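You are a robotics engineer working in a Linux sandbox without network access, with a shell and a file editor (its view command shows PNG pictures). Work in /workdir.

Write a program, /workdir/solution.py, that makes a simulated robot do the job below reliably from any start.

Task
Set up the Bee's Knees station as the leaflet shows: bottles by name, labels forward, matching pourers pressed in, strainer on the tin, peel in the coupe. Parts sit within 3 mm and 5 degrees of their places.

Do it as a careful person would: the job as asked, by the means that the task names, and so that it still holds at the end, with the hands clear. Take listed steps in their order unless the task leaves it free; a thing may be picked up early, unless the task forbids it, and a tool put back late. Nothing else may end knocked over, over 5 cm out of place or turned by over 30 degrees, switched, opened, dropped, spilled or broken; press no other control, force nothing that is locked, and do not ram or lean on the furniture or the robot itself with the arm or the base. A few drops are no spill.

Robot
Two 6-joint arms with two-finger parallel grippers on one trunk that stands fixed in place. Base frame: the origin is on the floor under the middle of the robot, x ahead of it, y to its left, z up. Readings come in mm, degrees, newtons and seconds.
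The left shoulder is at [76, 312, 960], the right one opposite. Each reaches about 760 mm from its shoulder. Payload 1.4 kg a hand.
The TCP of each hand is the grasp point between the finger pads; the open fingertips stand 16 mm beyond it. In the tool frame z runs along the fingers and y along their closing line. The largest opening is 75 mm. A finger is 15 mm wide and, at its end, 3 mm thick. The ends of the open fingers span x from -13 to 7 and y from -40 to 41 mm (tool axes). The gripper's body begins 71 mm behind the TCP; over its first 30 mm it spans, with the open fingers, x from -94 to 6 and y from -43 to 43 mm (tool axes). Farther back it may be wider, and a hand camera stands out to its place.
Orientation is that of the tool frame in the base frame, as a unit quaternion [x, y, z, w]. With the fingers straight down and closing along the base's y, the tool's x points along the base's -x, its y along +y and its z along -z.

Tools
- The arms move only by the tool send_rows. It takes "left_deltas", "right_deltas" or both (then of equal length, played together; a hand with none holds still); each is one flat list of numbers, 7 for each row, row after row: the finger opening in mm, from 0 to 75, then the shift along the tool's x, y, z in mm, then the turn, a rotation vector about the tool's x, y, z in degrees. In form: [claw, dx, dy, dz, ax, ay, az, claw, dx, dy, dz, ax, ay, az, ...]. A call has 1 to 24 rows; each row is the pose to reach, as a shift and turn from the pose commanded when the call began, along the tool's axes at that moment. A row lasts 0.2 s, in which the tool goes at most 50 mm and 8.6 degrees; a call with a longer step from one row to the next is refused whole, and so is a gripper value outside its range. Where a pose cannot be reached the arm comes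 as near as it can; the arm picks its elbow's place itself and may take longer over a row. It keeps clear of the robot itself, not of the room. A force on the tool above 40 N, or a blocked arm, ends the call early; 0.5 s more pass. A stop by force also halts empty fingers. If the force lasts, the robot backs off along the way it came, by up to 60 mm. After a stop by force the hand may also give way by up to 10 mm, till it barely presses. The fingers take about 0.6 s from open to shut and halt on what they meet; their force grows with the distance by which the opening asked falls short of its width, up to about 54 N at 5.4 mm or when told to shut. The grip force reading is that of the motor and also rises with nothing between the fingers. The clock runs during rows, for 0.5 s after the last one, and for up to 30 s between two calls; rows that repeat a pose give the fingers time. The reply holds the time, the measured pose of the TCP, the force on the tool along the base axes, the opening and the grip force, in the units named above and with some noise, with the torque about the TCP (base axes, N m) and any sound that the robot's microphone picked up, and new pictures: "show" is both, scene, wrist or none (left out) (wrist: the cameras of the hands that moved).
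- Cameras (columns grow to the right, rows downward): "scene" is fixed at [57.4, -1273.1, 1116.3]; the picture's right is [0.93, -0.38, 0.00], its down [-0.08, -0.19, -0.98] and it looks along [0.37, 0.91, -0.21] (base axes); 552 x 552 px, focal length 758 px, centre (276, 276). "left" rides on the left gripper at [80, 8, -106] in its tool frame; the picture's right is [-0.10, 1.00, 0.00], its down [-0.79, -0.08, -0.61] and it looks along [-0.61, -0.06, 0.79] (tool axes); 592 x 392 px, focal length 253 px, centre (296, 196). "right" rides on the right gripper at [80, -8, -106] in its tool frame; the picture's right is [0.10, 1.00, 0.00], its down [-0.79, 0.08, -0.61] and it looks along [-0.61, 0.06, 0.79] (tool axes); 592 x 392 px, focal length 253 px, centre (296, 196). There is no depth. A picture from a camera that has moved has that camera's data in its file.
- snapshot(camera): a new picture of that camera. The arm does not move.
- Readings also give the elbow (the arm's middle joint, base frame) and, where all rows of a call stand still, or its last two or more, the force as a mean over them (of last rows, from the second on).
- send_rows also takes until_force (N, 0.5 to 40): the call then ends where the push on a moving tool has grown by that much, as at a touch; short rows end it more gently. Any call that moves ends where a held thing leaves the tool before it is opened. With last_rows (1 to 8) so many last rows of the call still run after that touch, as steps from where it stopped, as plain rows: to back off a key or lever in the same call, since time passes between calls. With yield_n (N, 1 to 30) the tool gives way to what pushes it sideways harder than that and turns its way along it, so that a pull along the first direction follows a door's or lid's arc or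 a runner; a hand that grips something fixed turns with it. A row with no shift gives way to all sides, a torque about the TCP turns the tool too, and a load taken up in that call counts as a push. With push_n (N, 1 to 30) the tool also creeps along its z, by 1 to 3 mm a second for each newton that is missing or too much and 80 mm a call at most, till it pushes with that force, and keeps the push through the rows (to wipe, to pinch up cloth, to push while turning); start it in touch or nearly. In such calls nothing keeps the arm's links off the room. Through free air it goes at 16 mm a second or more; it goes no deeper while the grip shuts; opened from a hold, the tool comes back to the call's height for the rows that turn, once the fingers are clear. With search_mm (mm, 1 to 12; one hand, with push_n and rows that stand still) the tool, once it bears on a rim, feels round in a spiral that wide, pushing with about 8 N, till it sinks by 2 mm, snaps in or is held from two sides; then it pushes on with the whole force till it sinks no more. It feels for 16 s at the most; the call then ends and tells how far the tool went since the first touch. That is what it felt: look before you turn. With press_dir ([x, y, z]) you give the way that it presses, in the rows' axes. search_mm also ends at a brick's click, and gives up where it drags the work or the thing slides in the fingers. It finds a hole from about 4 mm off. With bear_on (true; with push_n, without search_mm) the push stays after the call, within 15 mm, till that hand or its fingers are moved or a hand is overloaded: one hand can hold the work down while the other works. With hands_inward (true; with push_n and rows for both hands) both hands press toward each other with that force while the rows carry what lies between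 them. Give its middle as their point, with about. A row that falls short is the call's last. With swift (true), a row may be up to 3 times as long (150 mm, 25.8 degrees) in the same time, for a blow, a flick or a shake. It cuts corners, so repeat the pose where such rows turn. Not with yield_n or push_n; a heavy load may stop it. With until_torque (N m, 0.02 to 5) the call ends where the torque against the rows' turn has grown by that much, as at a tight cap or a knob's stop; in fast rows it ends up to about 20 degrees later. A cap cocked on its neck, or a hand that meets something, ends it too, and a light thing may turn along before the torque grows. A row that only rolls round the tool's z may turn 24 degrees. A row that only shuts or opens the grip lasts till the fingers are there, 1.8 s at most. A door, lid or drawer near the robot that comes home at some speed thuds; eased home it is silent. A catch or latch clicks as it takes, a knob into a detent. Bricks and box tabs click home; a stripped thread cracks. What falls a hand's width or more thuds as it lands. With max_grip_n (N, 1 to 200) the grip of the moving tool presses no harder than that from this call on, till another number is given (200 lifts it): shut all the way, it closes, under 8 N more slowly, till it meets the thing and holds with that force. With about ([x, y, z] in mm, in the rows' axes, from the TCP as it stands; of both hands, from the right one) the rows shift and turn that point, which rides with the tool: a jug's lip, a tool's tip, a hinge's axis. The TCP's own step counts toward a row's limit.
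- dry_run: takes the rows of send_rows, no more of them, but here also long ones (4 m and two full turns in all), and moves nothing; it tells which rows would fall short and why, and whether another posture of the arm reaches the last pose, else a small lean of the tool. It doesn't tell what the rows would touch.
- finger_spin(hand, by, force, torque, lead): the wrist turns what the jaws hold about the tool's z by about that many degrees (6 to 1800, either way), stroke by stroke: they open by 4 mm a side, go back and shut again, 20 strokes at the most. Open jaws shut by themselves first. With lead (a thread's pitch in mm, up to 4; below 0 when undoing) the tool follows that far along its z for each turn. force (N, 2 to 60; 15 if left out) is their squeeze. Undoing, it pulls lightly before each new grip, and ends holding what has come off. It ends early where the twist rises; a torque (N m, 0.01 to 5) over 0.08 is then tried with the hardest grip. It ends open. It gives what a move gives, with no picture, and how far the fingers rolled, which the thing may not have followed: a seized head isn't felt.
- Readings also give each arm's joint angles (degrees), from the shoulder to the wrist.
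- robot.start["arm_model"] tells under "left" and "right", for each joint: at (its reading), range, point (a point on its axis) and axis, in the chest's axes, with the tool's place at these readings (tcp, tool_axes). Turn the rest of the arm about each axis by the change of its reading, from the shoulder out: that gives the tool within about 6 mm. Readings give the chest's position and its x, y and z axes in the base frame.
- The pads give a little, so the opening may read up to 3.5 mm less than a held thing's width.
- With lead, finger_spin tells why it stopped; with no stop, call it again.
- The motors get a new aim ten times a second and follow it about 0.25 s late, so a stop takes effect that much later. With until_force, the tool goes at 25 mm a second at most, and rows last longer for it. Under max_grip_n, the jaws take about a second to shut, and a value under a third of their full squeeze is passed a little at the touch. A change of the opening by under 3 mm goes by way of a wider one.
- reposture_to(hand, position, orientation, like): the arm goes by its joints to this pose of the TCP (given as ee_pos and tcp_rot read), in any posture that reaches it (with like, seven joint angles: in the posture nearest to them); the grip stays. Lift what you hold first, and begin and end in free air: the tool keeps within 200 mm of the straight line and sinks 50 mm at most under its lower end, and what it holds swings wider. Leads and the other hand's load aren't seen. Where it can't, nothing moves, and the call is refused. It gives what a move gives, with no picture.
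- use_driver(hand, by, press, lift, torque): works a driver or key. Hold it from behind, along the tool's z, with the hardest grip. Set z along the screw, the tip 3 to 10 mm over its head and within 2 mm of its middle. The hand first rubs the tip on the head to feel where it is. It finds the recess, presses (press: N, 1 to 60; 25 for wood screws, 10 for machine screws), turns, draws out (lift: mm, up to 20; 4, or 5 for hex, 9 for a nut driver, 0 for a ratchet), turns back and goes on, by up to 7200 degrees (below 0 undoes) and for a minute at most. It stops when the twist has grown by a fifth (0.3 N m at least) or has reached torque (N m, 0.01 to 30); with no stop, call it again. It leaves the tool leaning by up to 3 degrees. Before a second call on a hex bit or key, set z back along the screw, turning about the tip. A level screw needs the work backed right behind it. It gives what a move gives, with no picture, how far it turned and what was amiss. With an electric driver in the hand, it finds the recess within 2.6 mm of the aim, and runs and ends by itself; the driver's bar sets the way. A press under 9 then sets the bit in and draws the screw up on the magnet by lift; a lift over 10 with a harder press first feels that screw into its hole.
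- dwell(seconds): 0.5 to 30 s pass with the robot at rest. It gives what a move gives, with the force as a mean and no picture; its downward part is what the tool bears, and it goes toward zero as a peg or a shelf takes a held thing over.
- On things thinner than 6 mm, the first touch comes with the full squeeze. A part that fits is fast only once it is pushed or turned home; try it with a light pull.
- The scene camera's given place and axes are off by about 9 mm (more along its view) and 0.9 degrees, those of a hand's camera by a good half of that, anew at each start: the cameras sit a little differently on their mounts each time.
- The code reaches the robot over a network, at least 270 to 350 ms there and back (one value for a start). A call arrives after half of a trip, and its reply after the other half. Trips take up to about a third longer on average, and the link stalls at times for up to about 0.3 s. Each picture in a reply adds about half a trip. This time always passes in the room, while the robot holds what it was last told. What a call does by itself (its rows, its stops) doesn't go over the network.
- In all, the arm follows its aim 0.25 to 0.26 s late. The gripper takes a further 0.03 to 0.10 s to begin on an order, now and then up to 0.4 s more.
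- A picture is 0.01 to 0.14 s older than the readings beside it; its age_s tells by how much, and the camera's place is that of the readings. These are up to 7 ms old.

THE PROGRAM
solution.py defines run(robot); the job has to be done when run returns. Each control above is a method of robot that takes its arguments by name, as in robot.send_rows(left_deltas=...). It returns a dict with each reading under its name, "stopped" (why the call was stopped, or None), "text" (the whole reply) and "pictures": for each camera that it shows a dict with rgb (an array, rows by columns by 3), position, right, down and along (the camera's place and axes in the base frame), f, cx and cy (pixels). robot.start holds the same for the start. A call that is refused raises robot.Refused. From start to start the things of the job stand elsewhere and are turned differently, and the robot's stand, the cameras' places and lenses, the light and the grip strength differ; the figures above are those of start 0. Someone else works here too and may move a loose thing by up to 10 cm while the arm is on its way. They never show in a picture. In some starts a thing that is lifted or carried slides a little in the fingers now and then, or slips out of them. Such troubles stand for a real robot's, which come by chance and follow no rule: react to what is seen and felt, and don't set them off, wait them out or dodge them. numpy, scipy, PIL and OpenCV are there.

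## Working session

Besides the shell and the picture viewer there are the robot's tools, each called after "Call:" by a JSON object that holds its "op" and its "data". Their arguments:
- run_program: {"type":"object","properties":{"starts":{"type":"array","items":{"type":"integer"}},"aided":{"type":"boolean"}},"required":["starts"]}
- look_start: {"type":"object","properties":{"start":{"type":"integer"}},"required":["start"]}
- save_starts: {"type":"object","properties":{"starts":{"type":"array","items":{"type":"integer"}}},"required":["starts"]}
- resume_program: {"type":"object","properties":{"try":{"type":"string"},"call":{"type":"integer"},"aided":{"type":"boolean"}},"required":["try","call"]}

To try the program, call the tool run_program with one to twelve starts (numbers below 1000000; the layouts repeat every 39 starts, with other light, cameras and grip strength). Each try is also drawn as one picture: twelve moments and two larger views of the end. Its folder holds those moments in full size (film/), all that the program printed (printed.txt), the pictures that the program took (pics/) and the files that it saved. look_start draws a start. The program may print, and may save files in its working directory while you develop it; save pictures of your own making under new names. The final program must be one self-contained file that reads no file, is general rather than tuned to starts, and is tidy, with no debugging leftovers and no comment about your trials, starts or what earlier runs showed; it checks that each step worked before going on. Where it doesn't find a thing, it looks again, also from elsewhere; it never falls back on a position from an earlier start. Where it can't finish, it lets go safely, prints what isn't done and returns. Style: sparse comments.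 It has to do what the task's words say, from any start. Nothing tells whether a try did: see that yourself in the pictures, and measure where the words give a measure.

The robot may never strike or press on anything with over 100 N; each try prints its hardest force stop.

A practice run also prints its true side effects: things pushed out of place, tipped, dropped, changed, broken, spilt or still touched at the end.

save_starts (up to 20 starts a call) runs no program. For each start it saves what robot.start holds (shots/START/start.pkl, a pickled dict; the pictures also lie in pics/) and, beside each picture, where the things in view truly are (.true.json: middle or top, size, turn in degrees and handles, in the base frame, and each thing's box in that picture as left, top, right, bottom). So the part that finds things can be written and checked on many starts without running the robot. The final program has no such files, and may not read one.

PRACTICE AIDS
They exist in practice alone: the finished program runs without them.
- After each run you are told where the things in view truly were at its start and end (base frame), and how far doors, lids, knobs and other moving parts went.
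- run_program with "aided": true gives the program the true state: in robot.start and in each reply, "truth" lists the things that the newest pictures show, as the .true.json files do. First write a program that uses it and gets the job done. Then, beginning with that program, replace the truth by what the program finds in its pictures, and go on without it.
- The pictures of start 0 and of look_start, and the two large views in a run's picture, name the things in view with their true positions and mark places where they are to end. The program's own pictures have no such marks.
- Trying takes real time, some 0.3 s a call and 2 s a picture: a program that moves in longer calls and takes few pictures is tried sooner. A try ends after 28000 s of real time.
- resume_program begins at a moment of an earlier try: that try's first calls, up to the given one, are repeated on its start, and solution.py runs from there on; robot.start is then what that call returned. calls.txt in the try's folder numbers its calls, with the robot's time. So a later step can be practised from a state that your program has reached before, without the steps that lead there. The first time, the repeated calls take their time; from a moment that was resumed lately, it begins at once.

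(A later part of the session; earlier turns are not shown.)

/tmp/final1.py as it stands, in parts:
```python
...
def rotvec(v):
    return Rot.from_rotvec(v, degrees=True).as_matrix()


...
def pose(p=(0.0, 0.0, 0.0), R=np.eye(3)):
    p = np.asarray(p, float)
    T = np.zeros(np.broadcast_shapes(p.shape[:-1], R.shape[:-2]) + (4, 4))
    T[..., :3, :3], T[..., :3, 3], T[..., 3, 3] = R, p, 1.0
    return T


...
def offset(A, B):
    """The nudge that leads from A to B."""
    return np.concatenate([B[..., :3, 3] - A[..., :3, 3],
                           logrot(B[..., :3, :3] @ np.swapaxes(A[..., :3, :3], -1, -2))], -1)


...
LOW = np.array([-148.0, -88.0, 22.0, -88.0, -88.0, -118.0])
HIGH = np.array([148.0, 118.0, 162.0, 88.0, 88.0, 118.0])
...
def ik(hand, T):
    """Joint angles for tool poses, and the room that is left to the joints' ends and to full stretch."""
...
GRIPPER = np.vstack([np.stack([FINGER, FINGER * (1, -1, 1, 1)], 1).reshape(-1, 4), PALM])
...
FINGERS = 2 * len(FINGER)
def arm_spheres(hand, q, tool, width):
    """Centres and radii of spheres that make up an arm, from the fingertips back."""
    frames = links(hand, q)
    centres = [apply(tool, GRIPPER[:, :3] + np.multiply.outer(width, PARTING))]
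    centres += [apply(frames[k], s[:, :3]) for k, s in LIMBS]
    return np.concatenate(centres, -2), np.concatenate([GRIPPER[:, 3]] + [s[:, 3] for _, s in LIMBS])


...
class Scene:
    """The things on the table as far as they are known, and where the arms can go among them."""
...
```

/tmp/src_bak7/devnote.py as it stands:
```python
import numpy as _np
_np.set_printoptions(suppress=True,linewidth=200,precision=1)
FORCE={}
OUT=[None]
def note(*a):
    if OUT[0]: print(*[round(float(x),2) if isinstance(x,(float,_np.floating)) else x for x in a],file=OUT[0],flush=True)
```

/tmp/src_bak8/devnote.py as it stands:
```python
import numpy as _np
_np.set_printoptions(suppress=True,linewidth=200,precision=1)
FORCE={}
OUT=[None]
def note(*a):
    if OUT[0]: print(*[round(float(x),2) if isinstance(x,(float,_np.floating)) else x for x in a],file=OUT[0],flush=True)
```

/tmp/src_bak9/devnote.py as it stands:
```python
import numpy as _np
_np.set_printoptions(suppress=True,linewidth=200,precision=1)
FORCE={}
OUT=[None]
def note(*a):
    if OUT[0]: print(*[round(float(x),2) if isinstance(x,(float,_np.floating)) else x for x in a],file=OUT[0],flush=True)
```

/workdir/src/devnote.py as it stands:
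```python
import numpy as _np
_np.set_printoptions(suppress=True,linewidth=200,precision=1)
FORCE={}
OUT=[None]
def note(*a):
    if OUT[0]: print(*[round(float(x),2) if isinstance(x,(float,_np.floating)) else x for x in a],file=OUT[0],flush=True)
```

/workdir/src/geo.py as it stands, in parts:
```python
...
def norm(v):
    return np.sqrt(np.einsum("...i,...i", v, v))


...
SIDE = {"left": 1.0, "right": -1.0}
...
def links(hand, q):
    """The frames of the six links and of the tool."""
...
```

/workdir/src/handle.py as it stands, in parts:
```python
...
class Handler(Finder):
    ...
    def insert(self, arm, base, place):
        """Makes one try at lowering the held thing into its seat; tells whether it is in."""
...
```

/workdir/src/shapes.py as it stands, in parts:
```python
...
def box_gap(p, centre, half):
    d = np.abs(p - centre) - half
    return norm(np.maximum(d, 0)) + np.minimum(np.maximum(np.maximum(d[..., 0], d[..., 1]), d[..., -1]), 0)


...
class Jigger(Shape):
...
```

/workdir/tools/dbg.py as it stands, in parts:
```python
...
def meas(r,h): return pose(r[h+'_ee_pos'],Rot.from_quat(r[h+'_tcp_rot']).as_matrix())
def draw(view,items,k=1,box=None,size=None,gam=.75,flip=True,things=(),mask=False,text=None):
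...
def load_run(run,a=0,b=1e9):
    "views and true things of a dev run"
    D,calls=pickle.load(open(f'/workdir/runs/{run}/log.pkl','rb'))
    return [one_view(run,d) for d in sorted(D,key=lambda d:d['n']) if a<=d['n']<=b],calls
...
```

```bash
cd /workdir; python tools/ev.py 047 2200 | sed 's/|\(gi\|le\)B@[0-9]* [LR0-9 F]*//g; s/|\(gr\|ye\|or\)P@[0-9]* [LR0-9 F]*//g'
```

```text
1014: |hoB@382 L45 R55 <barred left arm has no free way > <TROUBLE COCK honey bottle > |ti@888 R55 F <TROUBLE COCK tin > L16 |st@1038 R10 L10 |ji@1207 L30 <barred right arm has no free way > <TROUBLE COCK jigger > <REFIND jigger is not where it was> R45 F <TROUBLE jigger is not where it was> <SET DOWN jigger > F R45 |co@1506 L45 <TROUBLE COCK coupe > F |pe@1590 R20 FINAL pe:2.4/1/175
1016: <barred right arm has no free way > |hoB@290 L55 <TROUBLE COCK honey bottle > |ti@808 R45 <TROUBLE COCK tin > L16 |st@959 R20 L0 |ji@1116 L30 <TROUBLE COCK jigger > <REFIND jigger is not where it was> L65 |co@1370 L45 <TROUBLE COCK coupe > <REFIND coupe is not where it was> <barred right arm has no free way > <STOPPED Lost('coupe is not to be found')> FINAL pe:- co:-
1018: <barred left arm stopped: it is off its way > L45 L45 |hoB@364 L45 <barred left arm stopped: it is off its way > L45 <TROUBLE COCK honey bottle > <REFIND honey bottle is not where it was> <TROUBLE honey bottle is not where it was> F <REFIND honey bottle is not where it was> <DOUBT tin 32.52> <REFIND tin is not where it was> R85 F R45 <barred left arm has no free way > <barred left arm stopped: it is off its way > R40 |ti@1247 R16 <TROUBLE COCK tin > |st@1333 R10 L0 |ji@1478 L15 <TROUBLE COCK jigger > <REFIND jigger is not where it was> R90 R65 |co@1775 <barred left arm stopped: it is off its way > L30 <TROUBLE COCK coupe > |pe@1874 R20 FINAL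 
1020: <barred right arm has no free way > <barred left arm has no free way > |hoB@304 L55 <TROUBLE COCK honey bottle > |ti@775 <REFIND tin is not where it was> <TROUBLE tin is not where it was> <REFIND tin is not where it was> R130 R72 F <TROUBLE COCK tin > F L16 |st@1066 R10 L0 L0 |ji@1309 L15 <TROUBLE COCK jigger > <REFIND jigger is not where it was> L65 <1504 None {'left hand out of reach, approached as far as the arm> <TROUBLE left arm stopped: left hand out of reach, approached> L65 <1532 None {'left hand out of reach, approached as far as the arm> <TROUBLE left arm stopped: left hand out of reach, approached> L65 <1559 None {'left hand out of reach, approached as far as the arm> <TROUBLE left arm stopped: left hand out of reach, approached> L65 <1586 None {'left hand out of reach, approached as far as the arm> <TROUBLE left arm stopped: left hand out of reach, approached> L65 <1610 None {'left hand out of reach, approached as far as the arm> <TROUBLE left arm stopped: left hand out of reach, approached> L65 <1635 None {'left hand out of reach, approached as far as the arm> <TROUBLE left arm stopped: left hand out of reach, approached> L65 <1659 None {'left hand out of reach, approached as far as the arm> <TROUBLE left arm stopped: left hand out of reach, approached> R70 R55 F <again: jigger is not where it was> F <again: jigger is not where it was> F <again: jigger is not where it was> F <again: jigger is not where it was> F <again: jigger is not where it was> F <again: jigger is not where it was> <TROUBLE jigger does not go into its place> <SET DOWN jigger > <REFIND jigger is not where it was> R65 F <1971 stopped in row 7 (right hand): the held thing left the tool> <barred right arm stopped: stopped in row 7 (right hand): hel> <TROUBLE jigger slipped out of fingers>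 <REFIND jigger is not where it was> R90 <STOPPED Slip('jigger slipped out of fingers')> FINAL pe:- ji:- co:-
1023: <barred right arm has no free way > |hoB@284 L45 <TROUBLE COCK honey bottle > <524 None {'left hand out of reach, approached as far as the arm > <TROUBLE left arm stopped: left hand out of reach, approached> L50 <556 None {'left hand out of reach, approached as far as the arm > <TROUBLE left arm stopped: left hand out of reach, approached> L50 R40 |ti@799 R16 <TROUBLE COCK tin > |st@885 R0 L0 |ji@1079 L30 <barred left arm has no free way > <TROUBLE COCK jigger > <REFIND jigger is not where it was> R80 R55 F |co@1415 L30 <barred right arm has no free way > <TROUBLE COCK coupe > F |pe@1506 R20 FINAL ti:2.4/0/0 co:2.3/0/0
1026: <TROUBLE gin bottle is not where it was> <SET DOWN gin bottle > L65 L55 |hoB@426 L65 <TROUBLE COCK honey bottle > |ti@870 R55 <TROUBLE COCK tin > L16 <barred right arm has no free way > L16 |st@1083 R20 L0 |ji@1228 L30 <TROUBLE COCK jigger > <REFIND jigger is not where it was> R65 |co@1482 L45 <TROUBLE coupe slipped out of fingers> <1513 stopped in row 1 (left hand): the held thing left the tool;> L45 <TROUBLE COCK coupe > <1593 None {'heard': 'thud, thud'}> <REFIND coupe is not where it was> <STOPPED Lost('coupe is not to be found')> FINAL st:3.2/-1/0 pe:- co:-
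```

```bash
cd /workdir; cat > /tmp/a4.py <<'E'
import sys;sys.path.insert(0,'/workdir/tools')
from st import *
for run in sorted(glob.glob('/workdir/runs/047*')+glob.glob('/workdir/runs/042*')+glob.glob('/workdir/runs/03[345]*')):
    try: D,calls=pickle.load(open(run+'/log.pkl','rb'))
    except Exception: continue
    J={j[0]:j for j in pickle.load(open(run+'/joints.pkl','rb'))}
    for c in calls:
        k=[k for k in c[3] if 'out of reach' in k]
        if k:
            h='left' if 'left' in k[0] else 'right';j=J[c[0]]
            rows=np.reshape(c[2][h+'_deltas'],(-1,7));prev=[J[n][3] for n in range(c[0]-1,0,-1) if n in J and J[n][1]==h][0]
            T=prev@pose(rows[-1,1:4],rotvec(rows[-1,4:]))
            print(run[-13:],c[0],k[0][:200],c[3][k[0]],'q',j[2].round(1),'want',*[np.round(x,1) for x in ik(h,T)],T[:3,3].round(),len(rows))
print(LOW,HIGH)
E
python /tmp/a4.py; sed -n 1,60p src/body.py
```

```text
s/034_start37 1200 left hand out of reach, approached as far as the arm can row 2 (row 2: the arm would meet the other arm; short by 9.0 mm and 1.0 degrees) q [-80.   23.3  66.4  80.6  31.5  97.3] want [-74.4  25.6  75.2  71.5  33.2  97.8] 14.1 [226. -94. 977.] 6
ns/035_start9 526 left hand out of reach, approached as far as the arm can row 2 (row 2: the arm would meet the robot's body; short by 7.0 mm and 0.0 degrees) q [-65.3  45.3  91.3   4.9 -42.2 -43.4] want [-65.8  46.7  90.6   4.4 -42.1 -43.2] 20.6 [ 197. -222.  811.] 2
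ns/035_start9 560 left hand out of reach, approached as far as the arm can row 2 (row 2: the arm would meet the robot's body; short by 6.0 mm and 0.0 degrees) q [-65.3  45.7  91.2   5.  -42.4 -43.7] want [-65.7  47.   90.2   4.8 -42.5 -44. ] 20.5 [ 197. -222.  810.] 2
047_start1020 1504 left hand out of reach, approached as far as the arm can row 2 (row 2: the arm would meet the robot's body; short by 7.0 mm and 0.0 degrees) q [-74.2  49.6  78.6  68.4  28.6 -92.9] want [-74.   50.3  79.8  66.6  29.2 -93.4] 15.9 [284. -47. 826.] 2
047_start1020 1532 left hand out of reach, approached as far as the arm can row 2 (row 2: the arm would meet the robot's body; short by 8.0 mm and 0.0 degrees) q [-74.3  50.4  78.1  68.7  29.5 -92.7] want [-74.   50.5  79.5  66.9  29.3 -93.1] 15.8 [284. -47. 827.] 2
047_start1020 1559 left hand out of reach, approached as far as the arm can row 2 (row 2: the arm would meet the robot's body; short by 4.0 mm and 0.0 degrees) q [-74.   50.   78.7  67.9  28.9 -93.2] want [-74.   50.4  79.7  66.7  29.2 -93.3] 15.8 [284. -47. 827.] 2
047_start1020 1586 left hand out of reach, approached as far as the arm can row 2 (row 2: the arm would meet the robot's body; short by 6.0 mm and 0.0 degrees) q [-74.1  49.9  78.   68.5  28.7 -93. ] want [-74.   50.5  79.5  66.9  29.2 -93.1] 15.8 [284. -47. 827.] 2
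047_start1020 1610 left hand out of reach, approached as far as the arm can row 2 (row 2: the arm would meet the robot's body; short by 7.0 mm and 0.0 degrees) q [-74.   49.9  78.3  68.5  28.9 -92.7] want [-74.   50.3  79.8  66.6  29.2 -93.3] 15.9 [284. -47. 827.] 2
047_start1020 1635 left hand out of reach, approached as far as the arm can row 2 (row 2: the arm would meet the robot's body; short by 9.0 mm and 0.0 degrees) q [-74.3  49.7  78.1  68.5  28.9 -93. ] want [-74.   50.4  79.7  66.6  29.4 -93.2] 15.9 [284. -47. 826.] 2
047_start1020 1659 left hand out of reach, approached as far as the arm can row 2 (row 2: the arm would meet the robot's body; short by 6.0 mm and 0.0 degrees) q [-74.   49.3  79.   68.   28.9 -93. ] want [-74.   50.3  79.9  66.6  29.3 -93.3] 15.9 [284. -46. 827.] 2
047_start1023 524 left hand out of reach, approached as far as the arm can row 1 (row 1: the arm would meet the robot's body; short by 9.0 mm and 0.0 degrees) q [-65.4  45.8  91.2   4.4 -41.6 -42.9] want [-66.2  48.2  90.3   2.7 -41.7 -42.3] 20.5 [ 195. -225.  802.] 1
047_start1023 556 left hand out of reach, approached as far as the arm can row 2 (row 2: the arm would meet the robot's body; short by 6.0 mm and 0.0 degrees) q [-65.3  45.9  91.    5.7 -42.3 -44.7] want [-65.5  47.4  89.9   5.6 -42.6 -44.6] 20.3 [ 198. -220.  808.] 2
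[-148.  -88.   22.  -88.  -88. -118.] [148. 118. 162.  88.  88. 118.]
from vision import *
# ---------------------------------------------------------------- the robot's own body

FINGER = np.array([(x, r + 0.04 * max(-z, 0), z, r) for z, r, xs in (
    (15, 1.5, (7, 1, -5)), (9, 2, (6.5, -2, -10)), (1, 2.5, (6, -6, -16)), (-9, 3.5, (5, -10, -24)),
    (-21, 5.5, (3, -15, -33)), (-35, 8.5, (1, -21, -43)), (-53, 13, (-3, -27, -51, -75))) for x in xs])
PALM = np.array([(x, y, -85, 23) for x in (-15, -44, -73) for y in (-25, 25)]
                + [(x, y, -68, 13) for x in (-6, -82) for y in (-58, -30, 0, 30, 58)]
                + [(-44, 0, z, 32) for z in (-115, -145, -175)]
                + [(x, 0, -123, 11) for x in (5, 30, 55)] + [(90, y, -119, 19) for y in (-8, 8)], float)
LIMBS = ((4, np.array([(x, 0, 0, 38) for x in (-25, 25)], float)),
         (3, np.array([(0, 0, 0, 42), (35, 0, -35, 36), (50, 0, -74, 42)], float)),
         (2, np.array([(x, 0, min(x, 60), 45) for x in (0, 50, 100, 150, 200)], float)),
         (1, np.array([(0, 0, z, 52) for z in (50, 100, 150, 200)], float)),
         (0, np.array([(5, 0, z, 62) for z in (-60, 0)], float)))
FINGER_HULL = np.array([(7, 0, 17), (7, 2, 17), (-7, 0, 16), (-7, 2.5, 16), (9, 22, -47), (9, 24, -66), (9, 3, -62),
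                        (-20, 0, 1), (-90, 2, -53), (-90, 25, -53)], float)
PALM_HULL = np.stack(grid((-94, 7), (-76, 76), (-58, -101)), 1)
GRIPPER = np.vstack([np.stack([FINGER, FINGER * (1, -1, 1, 1)], 1).reshape(-1, 4), PALM])
PARTING = np.outer([0.5, -0.5] * len(FINGER) + [0] * len(PALM), (0, 1, 0))
FINGERS = 2 * len(FINGER)


def arm_spheres(hand, q, tool, width):
    """Centres and radii of spheres that make up an arm, from the fingertips back."""
    frames = links(hand, q)
    centres = [apply(tool, GRIPPER[:, :3] + np.multiply.outer(width, PARTING))]
    centres += [apply(frames[k], s[:, :3]) for k, s in LIMBS]
    return np.concatenate(centres, -2), np.concatenate([GRIPPER[:, 3]] + [s[:, 3] for _, s in LIMBS])


def camera_pose(picture):
    U, _, V = np.linalg.svd(np.c_[picture["right"], picture["down"], picture["along"]])
    return pose(picture["position"], U @ V)


class Calibration:
    """A Kalman filter over the errors of both arms and the board's place, fed with sightings of the board.

    An arm's errors are the camera's mount, the joints' zeros, their flex and play, and the pose of its base."""
    MEAN = np.r_[[0] * 6, 0, 0.3, 0, 0.3, 0, 0, 0, 0.04, 0.07, 0.35, 1.3, 0, 0.35, 0.11, 0, 0, -1.5, 0, -1.0, 0]
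    SIGMA = np.r_[4, 4, 9, [0.55] * 3, 0.6, 0.6, 0.8, 2, 1.8, 2.8, 0.001, 0.03, 0.06, 0.15, 0.4, 0.001,
                  0.4, 0.04, 8, 4, 4, 0.3, 0.4, 0.2]
    SCATTER = np.array([0.05, 0.03, 0.03, 0.06, 0.06, 0.06])
    BOARD = np.array([50.0, 50.0, 10.0])

    def __init__(self):
        n = len(self.MEAN)
        self.part = {"left": slice(0, n), "right": slice(n, 2 * n)}
        self.x = np.r_[self.MEAN, self.MEAN, 0, 0, 0]
        self.forget()

    def forget(self):
        self.P = spread(*self.SIGMA, *self.SIGMA, *self.BOARD)

    def move_board(self, T):
        self.x[-3:] = *T[:2, 3], yaw_of(T)
        self.P[-3:, -3:] += spread(*self.BOARD)

    def anchor(self):
```

```bash
cd /workdir; cat > /tmp/a5.py <<'E'
import sys;sys.path.insert(0,'/workdir/tools')
from st import *
def gaps(h,q):
    P,r=arm_spheres(h,q,links(h,q)[-1],np.full(q.shape[:-1],30.))
    P,r=P[...,len(GRIPPER):,:],r[len(GRIPPER):]
    return box_gap(P,*Scene.TRUNK)-r,norm(P[...,:2])-45-r,P
for q in ([-65.3,45.3,91.3,4.9,-42.2,-43.4],[-74.2,49.6,78.6,68.4,28.6,-92.9]):
    a,b,P=gaps('left',np.array(q));print(a.round(),b.round());print(P[[0,2,4,5,7,9,10,13]].round().tolist())
Q={'left':[],'right':[]}
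for run in glob.glob('/workdir/runs/04[27]*')+glob.glob('/workdir/runs/03[1-5]*'):
    try: J=pickle.load(open(run+'/joints.pkl','rb'))
    except Exception: continue
    for j in J: Q[j[1]].append(j[2])
for h in Q:
    q=np.array(Q[h]);a,b,P=gaps(h,q);print(h,len(q),a.min(0).round(),b.min(0).round())
    s=-SIDE[h]
    for lo in range(50,110,5):
        m=(s*q[:,0]>lo)&(s*q[:,0]<=lo+5)
        if m.any(): i=q[m][:,1].argmax();print(lo,m.sum(),q[m][i].round(),end='; ')
    print()
E
python /tmp/a5.py; cat src/x_trunk.py; grep -n "def links" -A16 src/geo.py; grep -n "def shoulder" -A4 src/geo.py
```

```text
[ 77. 110. 125. 136. 123. 241. 239. 211. 178. 147.  83. 118. 154. 189. -22.  38.] [185. 215. 162. 204. 227.  94.  92. 104. 119. 139. 166. 141. 120. 102. 195. 195.]
[[246.0, -105.0, 935.0], [235.0, -81.0, 1009.0], [271.0, -159.0, 982.0], [147.0, 111.0, 1146.0], [194.0, 9.0, 1114.0], [222.0, -53.0, 1042.0], [83.0, 250.0, 995.0], [128.0, 153.0, 1101.0]]
[ 65.  54. 126.  91.  45. 226. 234. 211. 181. 150.  80. 113. 145. 178. -22.  38.] [110. 146. 139. 164. 161.  59.  51.  64.  84. 110. 159. 128.  99.  75. 194. 194.]
[[170.0, -90.0, 963.0], [183.0, -134.0, 1027.0], [190.0, -159.0, 942.0], [120.0, 87.0, 1131.0], [152.0, -24.0, 1116.0], [173.0, -100.0, 1055.0], [76.0, 244.0, 992.0], [107.0, 134.0, 1090.0]]
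left 38190 [ 17.  36.  47.  64.  35. 129. 153. 141. 122.  83.  62.  76.  90. 104. -22.  38.] [ 21.  27.  20.  28.  26.  54.  39.  17.   6.   2. 151. 115.  83.  60. 194. 194.]
50 2042 [-54.  65.  51.  83.  20. -80.]; 55 1532 [-60.  64.  56.  57.  44. -20.]; 60 1289 [-65.  65.  47.  36.  26. -41.]; 65 519 [-68.  69.  52.  30.  65. 100.]; 70 317 [-73.  74.  41.  26.  73. 105.]; 75 184 [-76.  48.  69.  81.  29. -91.]; 80 51 [-82.  29.  49.  86.  -3.  -7.]; 85 10 [-85. -28. 142.  43.  39. -62.]; 90 1 [-93. -42. 139.  33.  41.  34.]; 100 1 [-104.  -52.  129.   75.   28.   62.]; 
right 39275 [ 30.  44.  66.  81.  45. 152. 176. 161. 139. 101.  59.  71.  95. 115. -22.  38.] [ 24.  20.  14.  20.  14.  60.  52.  33.  16.   6. 156. 122.  92.  69. 194. 194.]
50 1781 [53. 67. 19. 79.  7. 33.]; 55 785 [ 56.  69.  36.  68. -26.  72.]; 60 429 [ 65.  58.  72.  56. -36.  19.]; 65 258 [ 68.  68.  48.  81. -35.  18.]; 70 193 [ 70.  63.  63.   1. -56.  -2.]; 75 97 [ 76.  33.  66.  65. -41.  40.]; 80 33 [ 81.  19. 106.  31. -51. -51.]; 85 5 [ 87. -23. 144.  60. -55. -87.]; 90 8 [ 92. -34. 129.  71. -24. -64.]; 95 5 [ 95. -38. 137.  71. -53. -75.]; 100 3 [104. -45. 118.  69. -15. -37.]; 105 3 [108. -44.  97.  77. -31. -31.]; 
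def main(robot):
    w=Watch(robot,[Thing('board',Board()),Thing('leaflet',Leaflet())]);L,Rr=w.arms
    out=[];rng=np.random.default_rng(1);h='left'
    w.park(Rr);w.go(L,[ik(h,pose([330,150,1010],aim(-20,20)))[0]]);T0=L.command
    while len(out)<260:
        y,z=rng.uniform(-150,600),rng.uniform(790,1200)
        R=aim(bearing(np.array([130,y-300]))+rng.uniform(-110,110),rng.uniform(-30,60),rng.normal(0,20))
        xs=np.r_[330,np.arange(260,30,-10)]
        T=pose(np.c_[xs,0*xs+y,0*xs+z],R);q,room=ik(h,T);ok=np.cumprod(room>2).astype(bool)
        if ok.sum()<12: continue
        T=T[ok];st=inv(T0)@T
        t=robot.dry_run(left_deltas=np.c_[np.full(len(T),75),st[:,:3,3],logrot(st[:,:3,:3])].ravel().tolist())['text']
        out.append((T,t))
    pickle.dump(out,open('/workdir/v/trunk.pkl','wb'))
    L.claw=0;ims=[]
    w.go(Rr,[ik('right',pose([360,-150,980],aim(0,10)))[0]])
    for T in (pose([380,120,1060],aim(-90,65)),pose([220,130,1070],aim(-65,65))):
        w.go(L,[ik(h,T)[0]]);s=L.snapshot(Rr);v=w.develop(L,s)[0];im=cv2.resize((255*(v.rgb[:,:,::-1]/255)**.6).astype(np.uint8),None,fx=1.5,fy=1.5);ims.append(im[::-1,::-1].copy())
        for c in s.spheres[44:]:
            l=apply(inv(v.pose),c[:3]);cv2.circle(im,tuple(np.int32(v.pixels(l)*1.5)),int(c[3]/abs(l[2])*v.f*1.5),(0,255,0),1)
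        ims[-1]=np.hstack([ims[-1],im[::-1,::-1]]);cv2.imwrite('/workdir/v/a.png',np.vstack(ims))
142:def links(hand, q):
143-    """The frames of the six links and of the tool."""
144-    T, out = pose(shoulder(hand)), []
145-    for j, (p, axis, zero) in enumerate(CHAIN):
146-        T = T @ pose(p, rot(axis, q[..., j] - zero))
147-        out.append(T)
148-    return out + [T @ FLANGE]
149-
150-
151-def ik(hand, T):
152-    """Joint angles for tool poses, and the room that is left to the joints' ends and to full stretch."""
153-    R = T[..., :3, :3]
154-    w = T[..., :3, 3] - 166.3 * R[..., 2] - 44.0 * R[..., 0] - shoulder(hand)
155-    a = np.arctan2(w[..., 1], w[..., 0])
156-    M = rot("z", -a / RAD) @ R @ DOWN
157-    pitch = np.arctan2(M[..., 0, 2], M[..., 2, 2])
158-    bend = -np.arcsin(np.clip(M[..., 1, 2], -1, 1))
138:def shoulder(hand):
139-    return np.array([60.0, 300.0 * SIDE[hand], 960.0])
140-
141-
142-def links(hand, q):
```

View /workdir/start0/pics/000_scene.png

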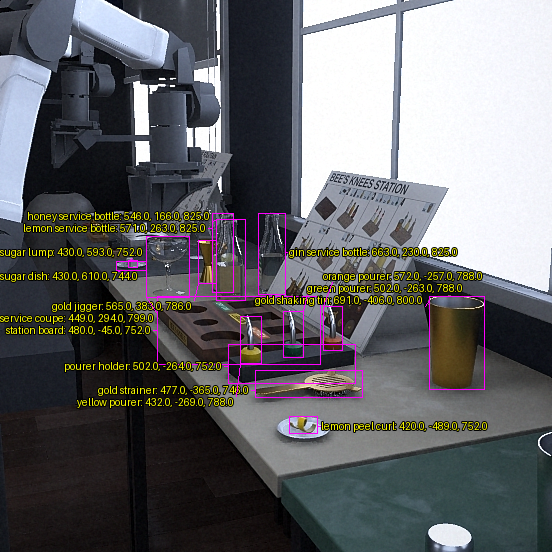

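```bash
cd /workdir; cat > /tmp/a6.py <<'E'
import sys;sys.path.insert(0,'/workdir/tools')
from st import *
def gaps(h,q,w):
    P,r=arm_spheres(h,q,links(h,q)[-1],np.full(q.shape[:-1],w))
    return (box_gap(P,*Scene.TRUNK)-r)[...,:len(GRIPPER)+5],P
for q,w in (([-65.3,45.3,91.3,4.9,-42.2,-43.4],30),([-74.2,49.6,78.6,68.4,28.6,-92.9],46)):
    a,P=gaps('left',np.array(q),w);i=np.argsort(a)[:4];print(a[i].round(),i,P[i].round().tolist(),FINGERS,len(GRIPPER))
G=[]
for run in glob.glob('/workdir/runs/04[27]*')+glob.glob('/workdir/runs/03[1-5]*'):
    try: J=pickle.load(open(run+'/joints.pkl','rb'))
    except Exception: continue
    for h in SIDE:
        q=np.array([j[2] for j in J if j[1]==h]);a,P=gaps(h,q,30.);k,i=np.unravel_index(a.argmin(),a.shape);G.append((round(a.min()),int(i),run[-12:],P[k,i].round().tolist()))
print(sorted(G)[:16])
E
python /tmp/a6.py; grep -n -B12 -A6 "REPLY 524" runs/047_start1023/notes.txt | cut -c1-150 | grep -v step;  grep -E "plan|MOVE|search jigger|refound|slid|refit jigger|FAR|gripped" runs/047_start1020/notes.txt | tail -52 | cut -c1-150
```

```text
[ 5. 14. 15. 16.] [50 29 35 23] [[178.0, -143.0, 860.0], [180.0, -208.0, 857.0], [179.0, -201.0, 873.0], [180.0, -214.0, 843.0]] 44 68
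[3. 4. 5. 6.] [56 55 48 49] [[175.0, -51.0, 866.0], [169.0, -25.0, 874.0], [178.0, -62.0, 882.0], [188.0, -108.0, 867.0]] 44 68
[(2, 55, '47_start1020', [170.0, -25.0, 872.0]), (4, 50, 's/035_start9', [177.0, -142.0, 858.0]), (4, 66, '/031_start14', [183.0, -172.0, 860.0]), (4, 66, '/033_start14', [183.0, -173.0, 859.0]), (5, 50, '47_start1023', [178.0, -144.0, 857.0]), (6, 66, '/031_start10', [185.0, -148.0, 860.0]), (6, 66, 's/032_start3', [182.0, -308.0, 873.0]), (7, 66, 's/034_start8', [182.0, -365.0, 873.0]), (7, 66, 's/035_start8', [183.0, -363.0, 873.0]), (11, 66, '/033_start13', [190.0, -301.0, 864.0]), (13, 67, '/033_start24', [181.0, -89.0, 884.0]), (15, 24, '/034_start35', [177.0, -155.0, 871.0]), (16, 54, '/032_start15', [189.0, -68.0, 861.0]), (17, 66, '/033_start28', [196.0, -151.0, 853.0]), (17, 66, '/034_start33', [195.0, -394.0, 866.0]), (17, 66, '/035_start21', [190.0, 113.0, 880.0])]
507- in place? yellow pourer [206.6 152.5 161.4   0.   -0.   40.8]
508- plan yellow pourer cost 2.61 1.98 0.64
509-MOVE yellow pourer left [-6.2 -1.1 39.1] 130.0 to [413.  -54.9 901.4] -91.35
510-  route right 24 2
511-  route left 24 3
512-518  look left board 9.0 0.37 0.24 [-0.1 -0.1  0.  -0.   0.  -0. ]
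513-  refit yellow pourer 100.2 0.53 0.51 [ 0.4 -2.1 -0.6 -0.3  0.1 -0. ] far 1.01
516-522  look left board 24.8 0.53 0.54 [ 0.1 -0.2 -0.1 -0.  -0.  -0. ]
517-  refit yellow pourer 100.0 0.47 0.43 [-0.6 -0.3 -0.   0.   0.2 -0.6] far 1.01
519:  REPLY 524 None {'left hand out of reach, approached as far as the arm can': "row 1 (row 1: the arm would meet the robot's body; short by 9.0 mm 
520-TROUBLE the left arm stopped: left hand out of reach, approached as far as the arm can
523-  route left 24 3
524-  route right 24 2
525-533  look right board 86.9 0.71 0.75 [ 0.4 -0.   0.   0.  -0.1 -0. ]
  refit jigger 54.4 0.25 0.17 [-2.6 -1.2 -0.8 -0.1  0.1  0.4] far 1.08
  slid [ 0.4  0.8 -3.5  0.4  0.3  0. ]
  refit jigger 197.1 0.09 0.07 [ 3.6  0.  -0.5  0.  -0.7 -0. ] far 2.55
  FAR 0.18 0.1 [-0.3 -0.8 -8.5 -3.5  2.6  0. ]
  refit jigger 213.0 0.1 0.09 [ 2.3 -2.2  2.7 -1.4 -1.4 -0. ] far 1.78
  FAR 0.16 0.12 [-2.1 -1.2 -8.5 -2.1 -0.4 -0. ]
  refit jigger 211.0 0.07 0.07 [ 2.7 -0.4  2.5 -0.4 -0.7  0. ] far 2.21
  FAR 0.14 0.07 [-1.7  0.2 -9.5 -0.7  1.5  0. ]
  refit jigger 206.3 0.08 0.08 [ 0.4  3.1 -1.4  1.   0.1  0. ] far 1.52
  FAR 0.13 0.07 [ -2.5   0.6 -10.9   2.4   0.9  -0. ]
  refit jigger 243.5 0.1 0.08 [-3.3  1.4  0.2 -0.1  1.1 -0. ] far 1.86
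  FAR 0.18 0.12 [-0.  -0.4 -8.3 -2.9  3.2  0. ]
  refit jigger 217.3 0.09 0.09 [ 0.1  1.3 -0.8  0.3  0.2  0. ] far 1.81
  FAR 0.14 0.11 [ -1.   -2.5 -11.8  -6.8   3.    0.1]
  refit jigger 54.4 0.07 0.01 [-1.   0.4 -0.5  0.   0.1 -0. ] far 1.17
  refit jigger 250.8 0.07 0.06 [ 2.3 -2.  -0.1  0.8  0.6 -0. ] far 1.26
  search jigger [ 384.6 -419.8  746.2] 0.19 6.91 q 0.11 0.07 27.29 323.4 4
  search jigger [ 387.7 -417.2  740.7] 0.15 7.54 q 0.04 0.04 11.38 331.4 4
  search jigger [ 428.5 -416.7  739.5] -0.01 1.91 q 0.08 0.05 23.32 299.0 4
  search jigger [ 414.4 -386.5  744.2] 0.3 8.66 q 0.05 0.04 13.01 323.4 4
  search jigger [ 356.1 -292.7  743.6] 0.07 4.36 q 0.07 0.06 16.7 273.6 4
  search jigger [ 410.2 -358.   746.4] -0.04 14.4 q 0.07 0.01 22.55 309.0 4
  search jigger [ 448.8 -211.9  783.8] 36.99 102.91 q 0.46 0.44 117.25 318.2 4
  refound jigger [  79.2   66.7   47.7  -68.4 -115.1  105.9]
  refit jigger 214.4 0.47 0.37 [ 0.1 -0.1 -0.5 -0.3  0.2  0.1] far 1.0
 plan jigger cost 4.84 4.79 0.05
MOVE jigger right [-6.2  1.1 94.7] 115.0 to [391.   -2.7 750. ] 77.51
  refit jigger 66.4 0.52 0.43 [-1.4 -0.1  1.2  0.1  0.  -0.3] far 1.01
  refit jigger 64.4 0.53 0.43 [-0.6  0.3  0.4  0.  -0.  -0. ] far 1.0
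 gripped 45.2 46.0
  refit jigger 46.8 0.27 0.24 [-0.6 -0.2 -0.7 -0.  -0.   0.2] far 1.74
  FAR 0.27 0.25 [ -0.4   2.5 -19.4  -8.3   6.5   1.7]
  slid [-1.1 -0.9 -0.3  2.3 10.6 -0.2]
  refit jigger 212.8 0.05 0.04 [ 1.5 -0.6 -2.3  1.4 -0.7 -1.7] far 1.47
  search jigger [ 373.5 -229.9  734.6] 0.02 9.36 q 0.13 0.07 27.57 255.4 4
  search jigger [ 366.2 -218.9  742.6] -0.44 10.13 q 0.07 0.04 12.75 247.4 4
  search jigger [ 366.1 -360.3  745. ] 0.05 3.46 q 0.11 0.1 28.97 276.4 4
  search jigger [ 322.4 -239.4  740.7] -0.04 3.21 q 0.09 0.08 18.36 232.2 4
  search jigger [ 404.1 -331.7  739.8] -0.0 0.2 q 0.07 0.06 17.39 257.2 4
  search jigger [313.5 -87.1 744.1] 0.47 11.19 q 0.09 0.04 26.14 330.7 4
  search jigger [ 472.2 -358.   760.4] -152.58 88.7 q 0.52 0.46 117.36 268.6 4
  refound jigger [ 191.7 -136.2    8.9   56.3    2.  -138.6]
  refit jigger 232.6 0.5 0.42 [ 0.   0.1  0.4 -0.1  0.3 -0.3] far 0.99
 plan jigger cost 11.92 4.3 7.62
MOVE jigger right [-12.   0.  41.] 90.0 to [ 452.  -278.3  764. ] -19.84
  refit jigger 83.6 0.5 0.3 [ 0.9  0.2  1.2  0.1 -0.3  0.2] far 1.0
  refit jigger 83.6 0.49 0.3 [-0.  -0.2  0.1  0.  -0.1  0.1] far 1.0
 gripped 22.4 23.0
  refit jigger 54.6 0.36 0.25 [-0.7  0.7 -0.2  0.  -0.3 -0.1] far 0.93
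  slid [ 2.   0.8  0.4 -0.5 -0.5 -0.1]
  refit jigger 54.6 0.52 0.37 [ 0.6 -0.   0.2  0.3 -0.1 -0.2] far 0.96
  refit jigger 214.4 0.49 0.41 [ 0.1 -0.7 -0.8 -1.3  0.5 -0. ] far 1.0
```

```bash
cd /workdir; grep -n -E "^[0-9]+  look|again|MOVE|SET|TROUBLE" runs/047_start1020/notes.txt | awk -F: '{print $2}' | cut -c1-22 | sed 's/  look//; s/ board.*//' | tail -112 | head -62 | tr '\n' ';'; echo; grep -B22 -A12 "TROUBLE the gin" runs/047_start1026/notes.txt | grep -v -E "step|route" | cut -c1-140;  grep -B14 -A12 "TROUBLE the jigger is not" runs/047_start1014/notes.txt | grep -v -E "step|route" | cut -c1-140
```

```text
MOVE jigger left [-5.9;1585 left;TROUBLE the left arm s;1596 right;1599 right;1603 right;MOVE jigger left [-5.9;1609 left;TROUBLE the left arm s;1619 right;1622 right;1627 right;MOVE jigger left [-5.9;1634 left;TROUBLE the left arm s;1645 right;1648 right;1652 right;MOVE jigger left [-5.9;1658 left;TROUBLE the left arm s;1669 right;1673 right;1677 right;MOVE jigger right [-10;1680 right;1684 right;1695 right;1699 right;1718 right;1722 right;1729 right;MOVE jigger right [-6.;1732 right;1736 right;1746 right;1756 left;1760 left;1764 left;1766 right; again;1776 left;1781 left;1786 left;1788 right; again;1797 left;1802 left;1806 left;1808 right; again;1814 left;1821 left;1826 left;1828 right; again;1838 left;1843 left;1848 left;1850 right; again;1856 left;
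132  look left board 0.0 0.0 0.0 [0. 0. 0. 0. 0. 0.]
  faces [ 0.  -1.7 -3.  -3. ]
  refit gin bottle 590.6 0.46 0.36 [ 0.8  0.1  0.5  0.  -0.1 -0.4] far 1.01
 in place? gin bottle [-213.  -145.    10.    -0.    -0.  -161.1]
 plan gin bottle cost 7.0 1.78 5.22
MOVE gin bottle left [ -1.2   7.1 161.7] 115.0 to [391.1 171.  740. ] 20.0
136  look left board 0.0 0.0 0.0 [0. 0. 0. 0. 0. 0.]
  refit gin bottle 43.4 0.23 0.16 [-2.2  0.6  1.  -0.   0.1 -0.1] far 1.04
140  look left board 0.0 0.0 0.0 [0. 0. 0. 0. 0. 0.]
  refit gin bottle 49.2 0.26 0.21 [ 0.1 -0.5  0.5 -0.   0.1  0. ] far 1.02
 gripped 29.8 30.0
150  look left board 0.0 0.0 0.0 [0. 0. 0. 0. 0. 0.]
  refit gin bottle 47.0 0.21 0.2 [ 0.1  0.1  0.4 -0.1 -0.1  0. ] far 1.17
TROUBLE the gin bottle is not where it was
SET DOWN gin bottle [691.1 191.  740. ]
154  look left board 0.0 0.0 0.0 [0. 0. 0. 0. 0. 0.]
  refit gin bottle 46.6 0.28 0.24 [ 0.1  0.1  0.3  0.  -0.1 -0. ] far 1.04
1389  look right board 40.2 0.72 1.0 [-0.4  0.4  0.1  0.   0.   0. ]
  refit jigger 83.6 0.47 0.29 [-0.2  0.3 -0.2 -0.  -0.  -0. ] far 1.0
 gripped 45.2 46.0
1399  look right board 44.4 0.67 1.39 [ 0.5 -0.7 -0.  -0.   0.  -0.1]
  refit jigger 63.0 0.11 0.08 [-0.6  0.7  0.2  0.1  0.   0.1] far 1.77
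  FAR 0.21 0.2 [ 2.8 -6.9 -7.8 -5.  -0.  -0.6]
TROUBLE the jigger is not where it was
SET DOWN jigger [432.1 -29.2 770.2]
1402  look right board 43.4 0.65 0.82 [-0.2  0.2  0.   0.   0.1 -0. ]
  refit jigger 64.0 0.16 0.07 [ 0.3 -1.4 -0.3 -0.  -0.  -0.2] far 1.65
  FAR 0.23 0.19 [ 3.  -7.2 -8.1 -4.2 -0.  -0.4]
```

```bash
cd /workdir; cat > /tmp/a7.py <<'E'
import sys;sys.path.insert(0,'/workdir/tools')
from st import *
ims=[];J=Jigger()
for run,ns in (('047_start1020',(1718,1729,1736,1746,1756,1760,1764,1766)),('047_start1014',(1389,1399,1402))):
    V,c=load_run(run,min(ns),max(ns))
    ims+=[draw(v,[(J,v.est['jigger'])],box='auto',size=300,text=str(v.n)) for v in V if v.n in ns]
ims.append(ims[-1]*0)
cv2.imwrite('/tmp/m.png',np.vstack([np.hstack(ims[i:i+4]) for i in (0,4,8)]))
E
python /tmp/a7.py
```

```text
(no output)
```

View /tmp/m.png

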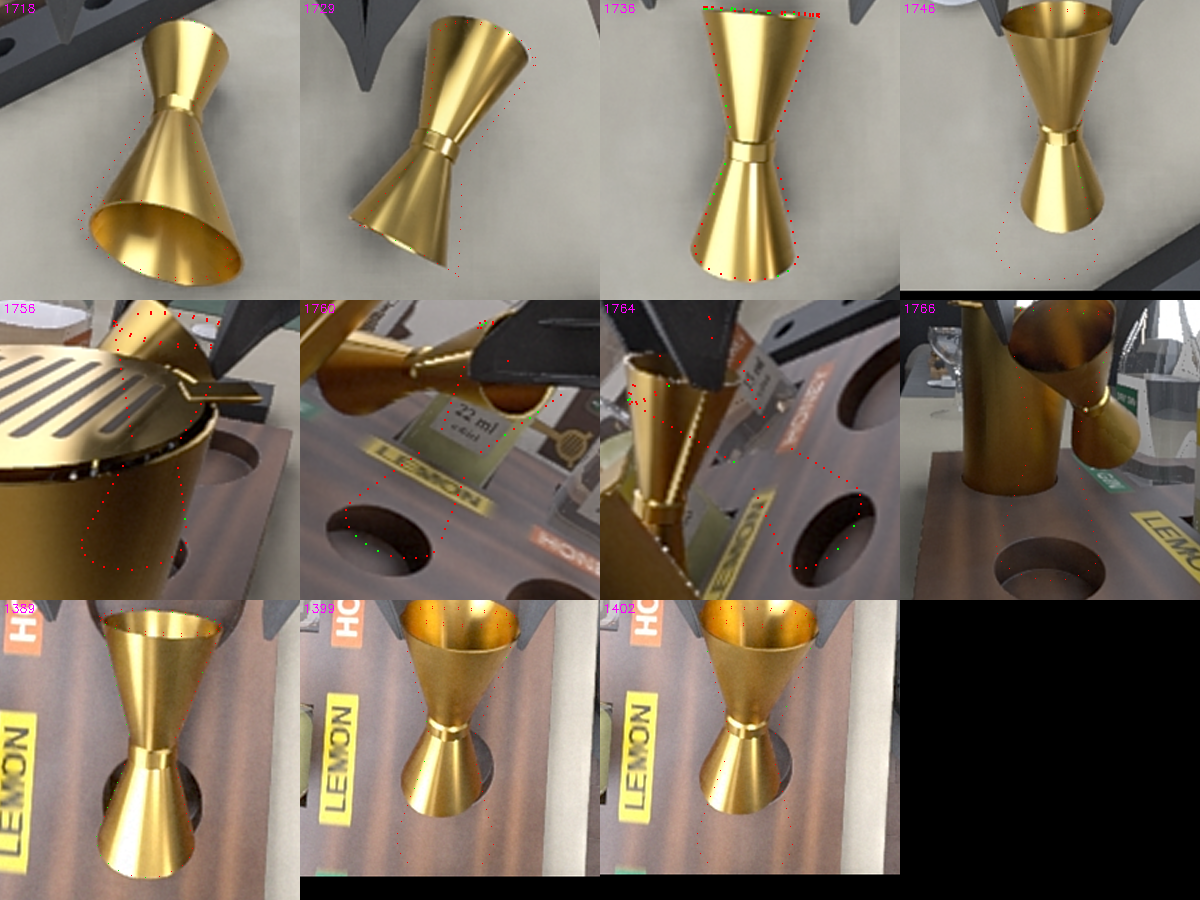

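```bash
cd /workdir; cat > /tmp/a8.py <<'E'
import sys;sys.path.insert(0,'/workdir/tools')
from st import *
run='/workdir/runs/047_start1018'
D,calls=pickle.load(open(run+'/log.pkl','rb'))
J={j[0]:j for j in pickle.load(open(run+'/joints.pkl','rb'))}
for i,c in enumerate(calls):
    if c[1]=='reposture_to':
        p=calls[i-1];h=c[2]['hand'];rows=np.reshape(p[2][h+'_deltas'],(-1,7));prev=[J[n] for n in range(p[0]-1,0,-1) if n in J and J[n][1]==h][0]
        T=prev[3]@pose(rows[:,1:4],rotvec(rows[:,4:]));q=ik(h,T)[0]
        print(p[0],len(rows),'from',prev[2].round(),'want',q[-1].round(),'miss',(J[p[0]][2]-q[-1]).round(1),offset(T[-1],meas(p[3],h)).round(),p[3][h+'_wrist_force'],T[-1,:3,3].round(),'next',(J[c[0]+1][2]-q[-1]).round(1))
E
python /tmp/a8.py; grep -B9 -A3 "REPLY 1513" runs/047_start1026/notes.txt | cut -c1-170
```

```text
209 14 from [  0.  46.  51.  67.  13. -33.] want [10. 50. 39. 84.  1. 34.] miss [-0.3  0.2 -0.6 -5.9  0.2 -0.4] [26.  4.  1.  1. -6. -1.] [-0.7, -1.3, -1.4] [515. 360. 948.] next [-12.9 -10.2  45.4 -47.7  16.6 -81.4]
439 23 from [ 14.  41.  82.  62. -17.  15.] want [ -13.   49.   58.   85.  -22. -104.] miss [ 0.2  0.1 -0.6 -4.1  0.2  0.2] [20. -2. -1. -1. -4.  0.] [-10.2, 1.2, -3.1] [474. 182. 877.] next [ -4.1  -8.2  10.9 -15.   18.8  40.7]
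1045 8 from [-16.  28.  63.  32. -47. -88.] want [ -17.   44.   40.   82.  -44. -113.] miss [ 0.1 -0.1  0.  -4.3 -0.2  0.4] [15. -4.  7. -1. -4.  0.] [-3.2, 0.5, -3.2] [ 521.   65. 1029.] next [  4.4   3.    0.7  -9.2 -13.1  30.7]
1784 9 from [ -6.  33.  64.  83.  27. -39.] want [ 13.  65.  47.  82.  15. -56.] miss [-0.2 -0.2 -0.2 -3.7  0.2  0.3] [15.  2. -3.  1. -4. -0.] [-11.9, -3.8, -0.8] [463. 475. 824.] next [ 22.4 -36.7  50.4 -40.2 -26.6  21. ]
   step [432.9 278.  884.8] miss [ 0.5 -1.6 -1.9  0.1  0.1 -0.3] lag [ 0.2  0.5  0.2 -0.6 -0.2 -0.3] push 0.0 [-0.5, -0.6, 0.3]
1505  look left board 0.0 0.0 0.0 [0. 0. 0. 0. 0. 0.]
  refit coupe 94.5 0.36 0.24 [-0.4 -0.  -0.4  0.1  0.  -0. ] far 1.0
   step [436.1 280.8 873.3] miss [ 0.4  0.4  0.7 -0.1  0.1  0.1] lag [ 0.3  0.5  0.  -0.4 -0.2 -0.3] push 0.0 [-1.6, -0.5, 1.9]
   step [438.1 282.5 866.8] miss [ 0.4  0.2  0.  -0.2  0.1  0. ] lag [ 0.4  0.6 -0.1 -0.4 -0.3 -0.3] push 0.0 [0.8, -1.2, 2.0]
   step [439.6 283.7 862.2] miss [-0.   0.1  0.   0.1  0.   0. ] lag [ 0.4  0.6 -0.1 -0.3 -0.3 -0.3] push 0.0 [0.2, -0.8, 1.0]
 gripped 4.2 4.0
   step [439.6 283.7 868.2] miss [ 2.4 -0.8  6.7  0.  -1.2 -0.2] lag [ 0.3  0.  -0.1 -0.4 -0.1 -0.4] push 0.0 [-3.5, 2.1, -2.7]
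TROUBLE the coupe slipped out of the fingers
  REPLY 1513 stopped in row 1 (left hand): the held thing left the tool; the commanded pose is now the measured one {'stopped in row 1 (left hand)': 'the held thing left 
   step [424.5 269.1 938.2] miss [ 1.8 -2.3  2.7  0.  -0.6  0.1] lag [-0.2  0.  -0.2  0.   0.2  0.2] push 0.0 [0.3, 0.4, -2.9]
  route left 24 2
1519  look left board 0.0 0.0 0.0 [0. 0. 0. 0. 0. 0.]
```

```bash
cd /workdir; cat > /tmp/a9.py <<'E'
import sys;sys.path.insert(0,'/workdir/tools')
from st import *
out=[]
for run in sorted(glob.glob('/workdir/runs/04[27]*')+glob.glob('/workdir/runs/03[3-5]*')):
    J=pickle.load(open(run+'/joints.pkl','rb'))
    for h in SIDE:
        q=np.array([j[2] for j in J if j[1]==h and not j[4]]);w=ik(h,np.array([j[3] for j in J if j[1]==h and not j[4]]))[0]
        d=q-w;a=norm((links(h,q)[-1]-links(h,w)[-1])[:,:3,3])
        out.append((round(np.percentile(a,99),1),run[-12:],h,np.percentile(np.abs(d[:,3]),[50,90,100]).round(1).tolist(),round(a.max(),1),round(q[:,3].max(),1)))
        if '1018' in run and h=='left':
            for lo in range(40,90,5):
                m=(w[:,3]>lo)&(w[:,3]<=lo+5);print(lo,m.sum(),np.percentile(d[m,3],[0,20,50,80,100]).round(1) if m.any() else '')
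for o in sorted(out)[-6:]: print(o)
print(np.sort([o[-1] for o in out])[:20])
E
python /tmp/a9.py | sed 's/np.float64//g'
```

```text
40 37 [-0.5 -0.3 -0.   0.3  0.7]
45 22 [-0.7 -0.3 -0.1  0.2  0.5]
50 33 [-0.7 -0.3 -0.1  0.2  0.6]
55 38 [-0.8 -0.4 -0.   0.2  0.7]
60 45 [-0.7 -0.4 -0.1  0.2  1. ]
65 28 [-0.7 -0.2 -0.   0.3  0.6]
70 53 [-0.7 -0.4 -0.1  0.3  1.1]
75 17 [-0.9 -0.8 -0.3  0.   0.2]
80 19 [-4.3 -0.4 -0.1  0.1  0.3]
85 1 [-2.6 -2.6 -2.6 -2.6 -2.6]
((16.9), '/034_start34', 'right', [0.2, 0.6, 3.6], (36.2), (85.1))
((17.0), '/033_start20', 'right', [0.3, 0.7, 4.0], (34.3), (85.1))
((17.9), '/035_start16', 'right', [0.3, 0.8, 3.4], (38.1), (86.5))
((18.0), 's/035_start5', 'right', [0.3, 0.8, 2.8], (37.0), (85.6))
((18.5), '/035_start12', 'right', [0.3, 0.8, 5.0], (49.2), (87.2))
((19.4), 's/033_start7', 'right', [0.2, 0.6, 3.3], (42.6), (83.9))
[83.5 83.9 83.9 84.  84.  84.1 84.3 84.4 84.5 84.7 84.8 84.8 84.8 84.9 85.  85.  85.  85.  85.1 85.1]
```

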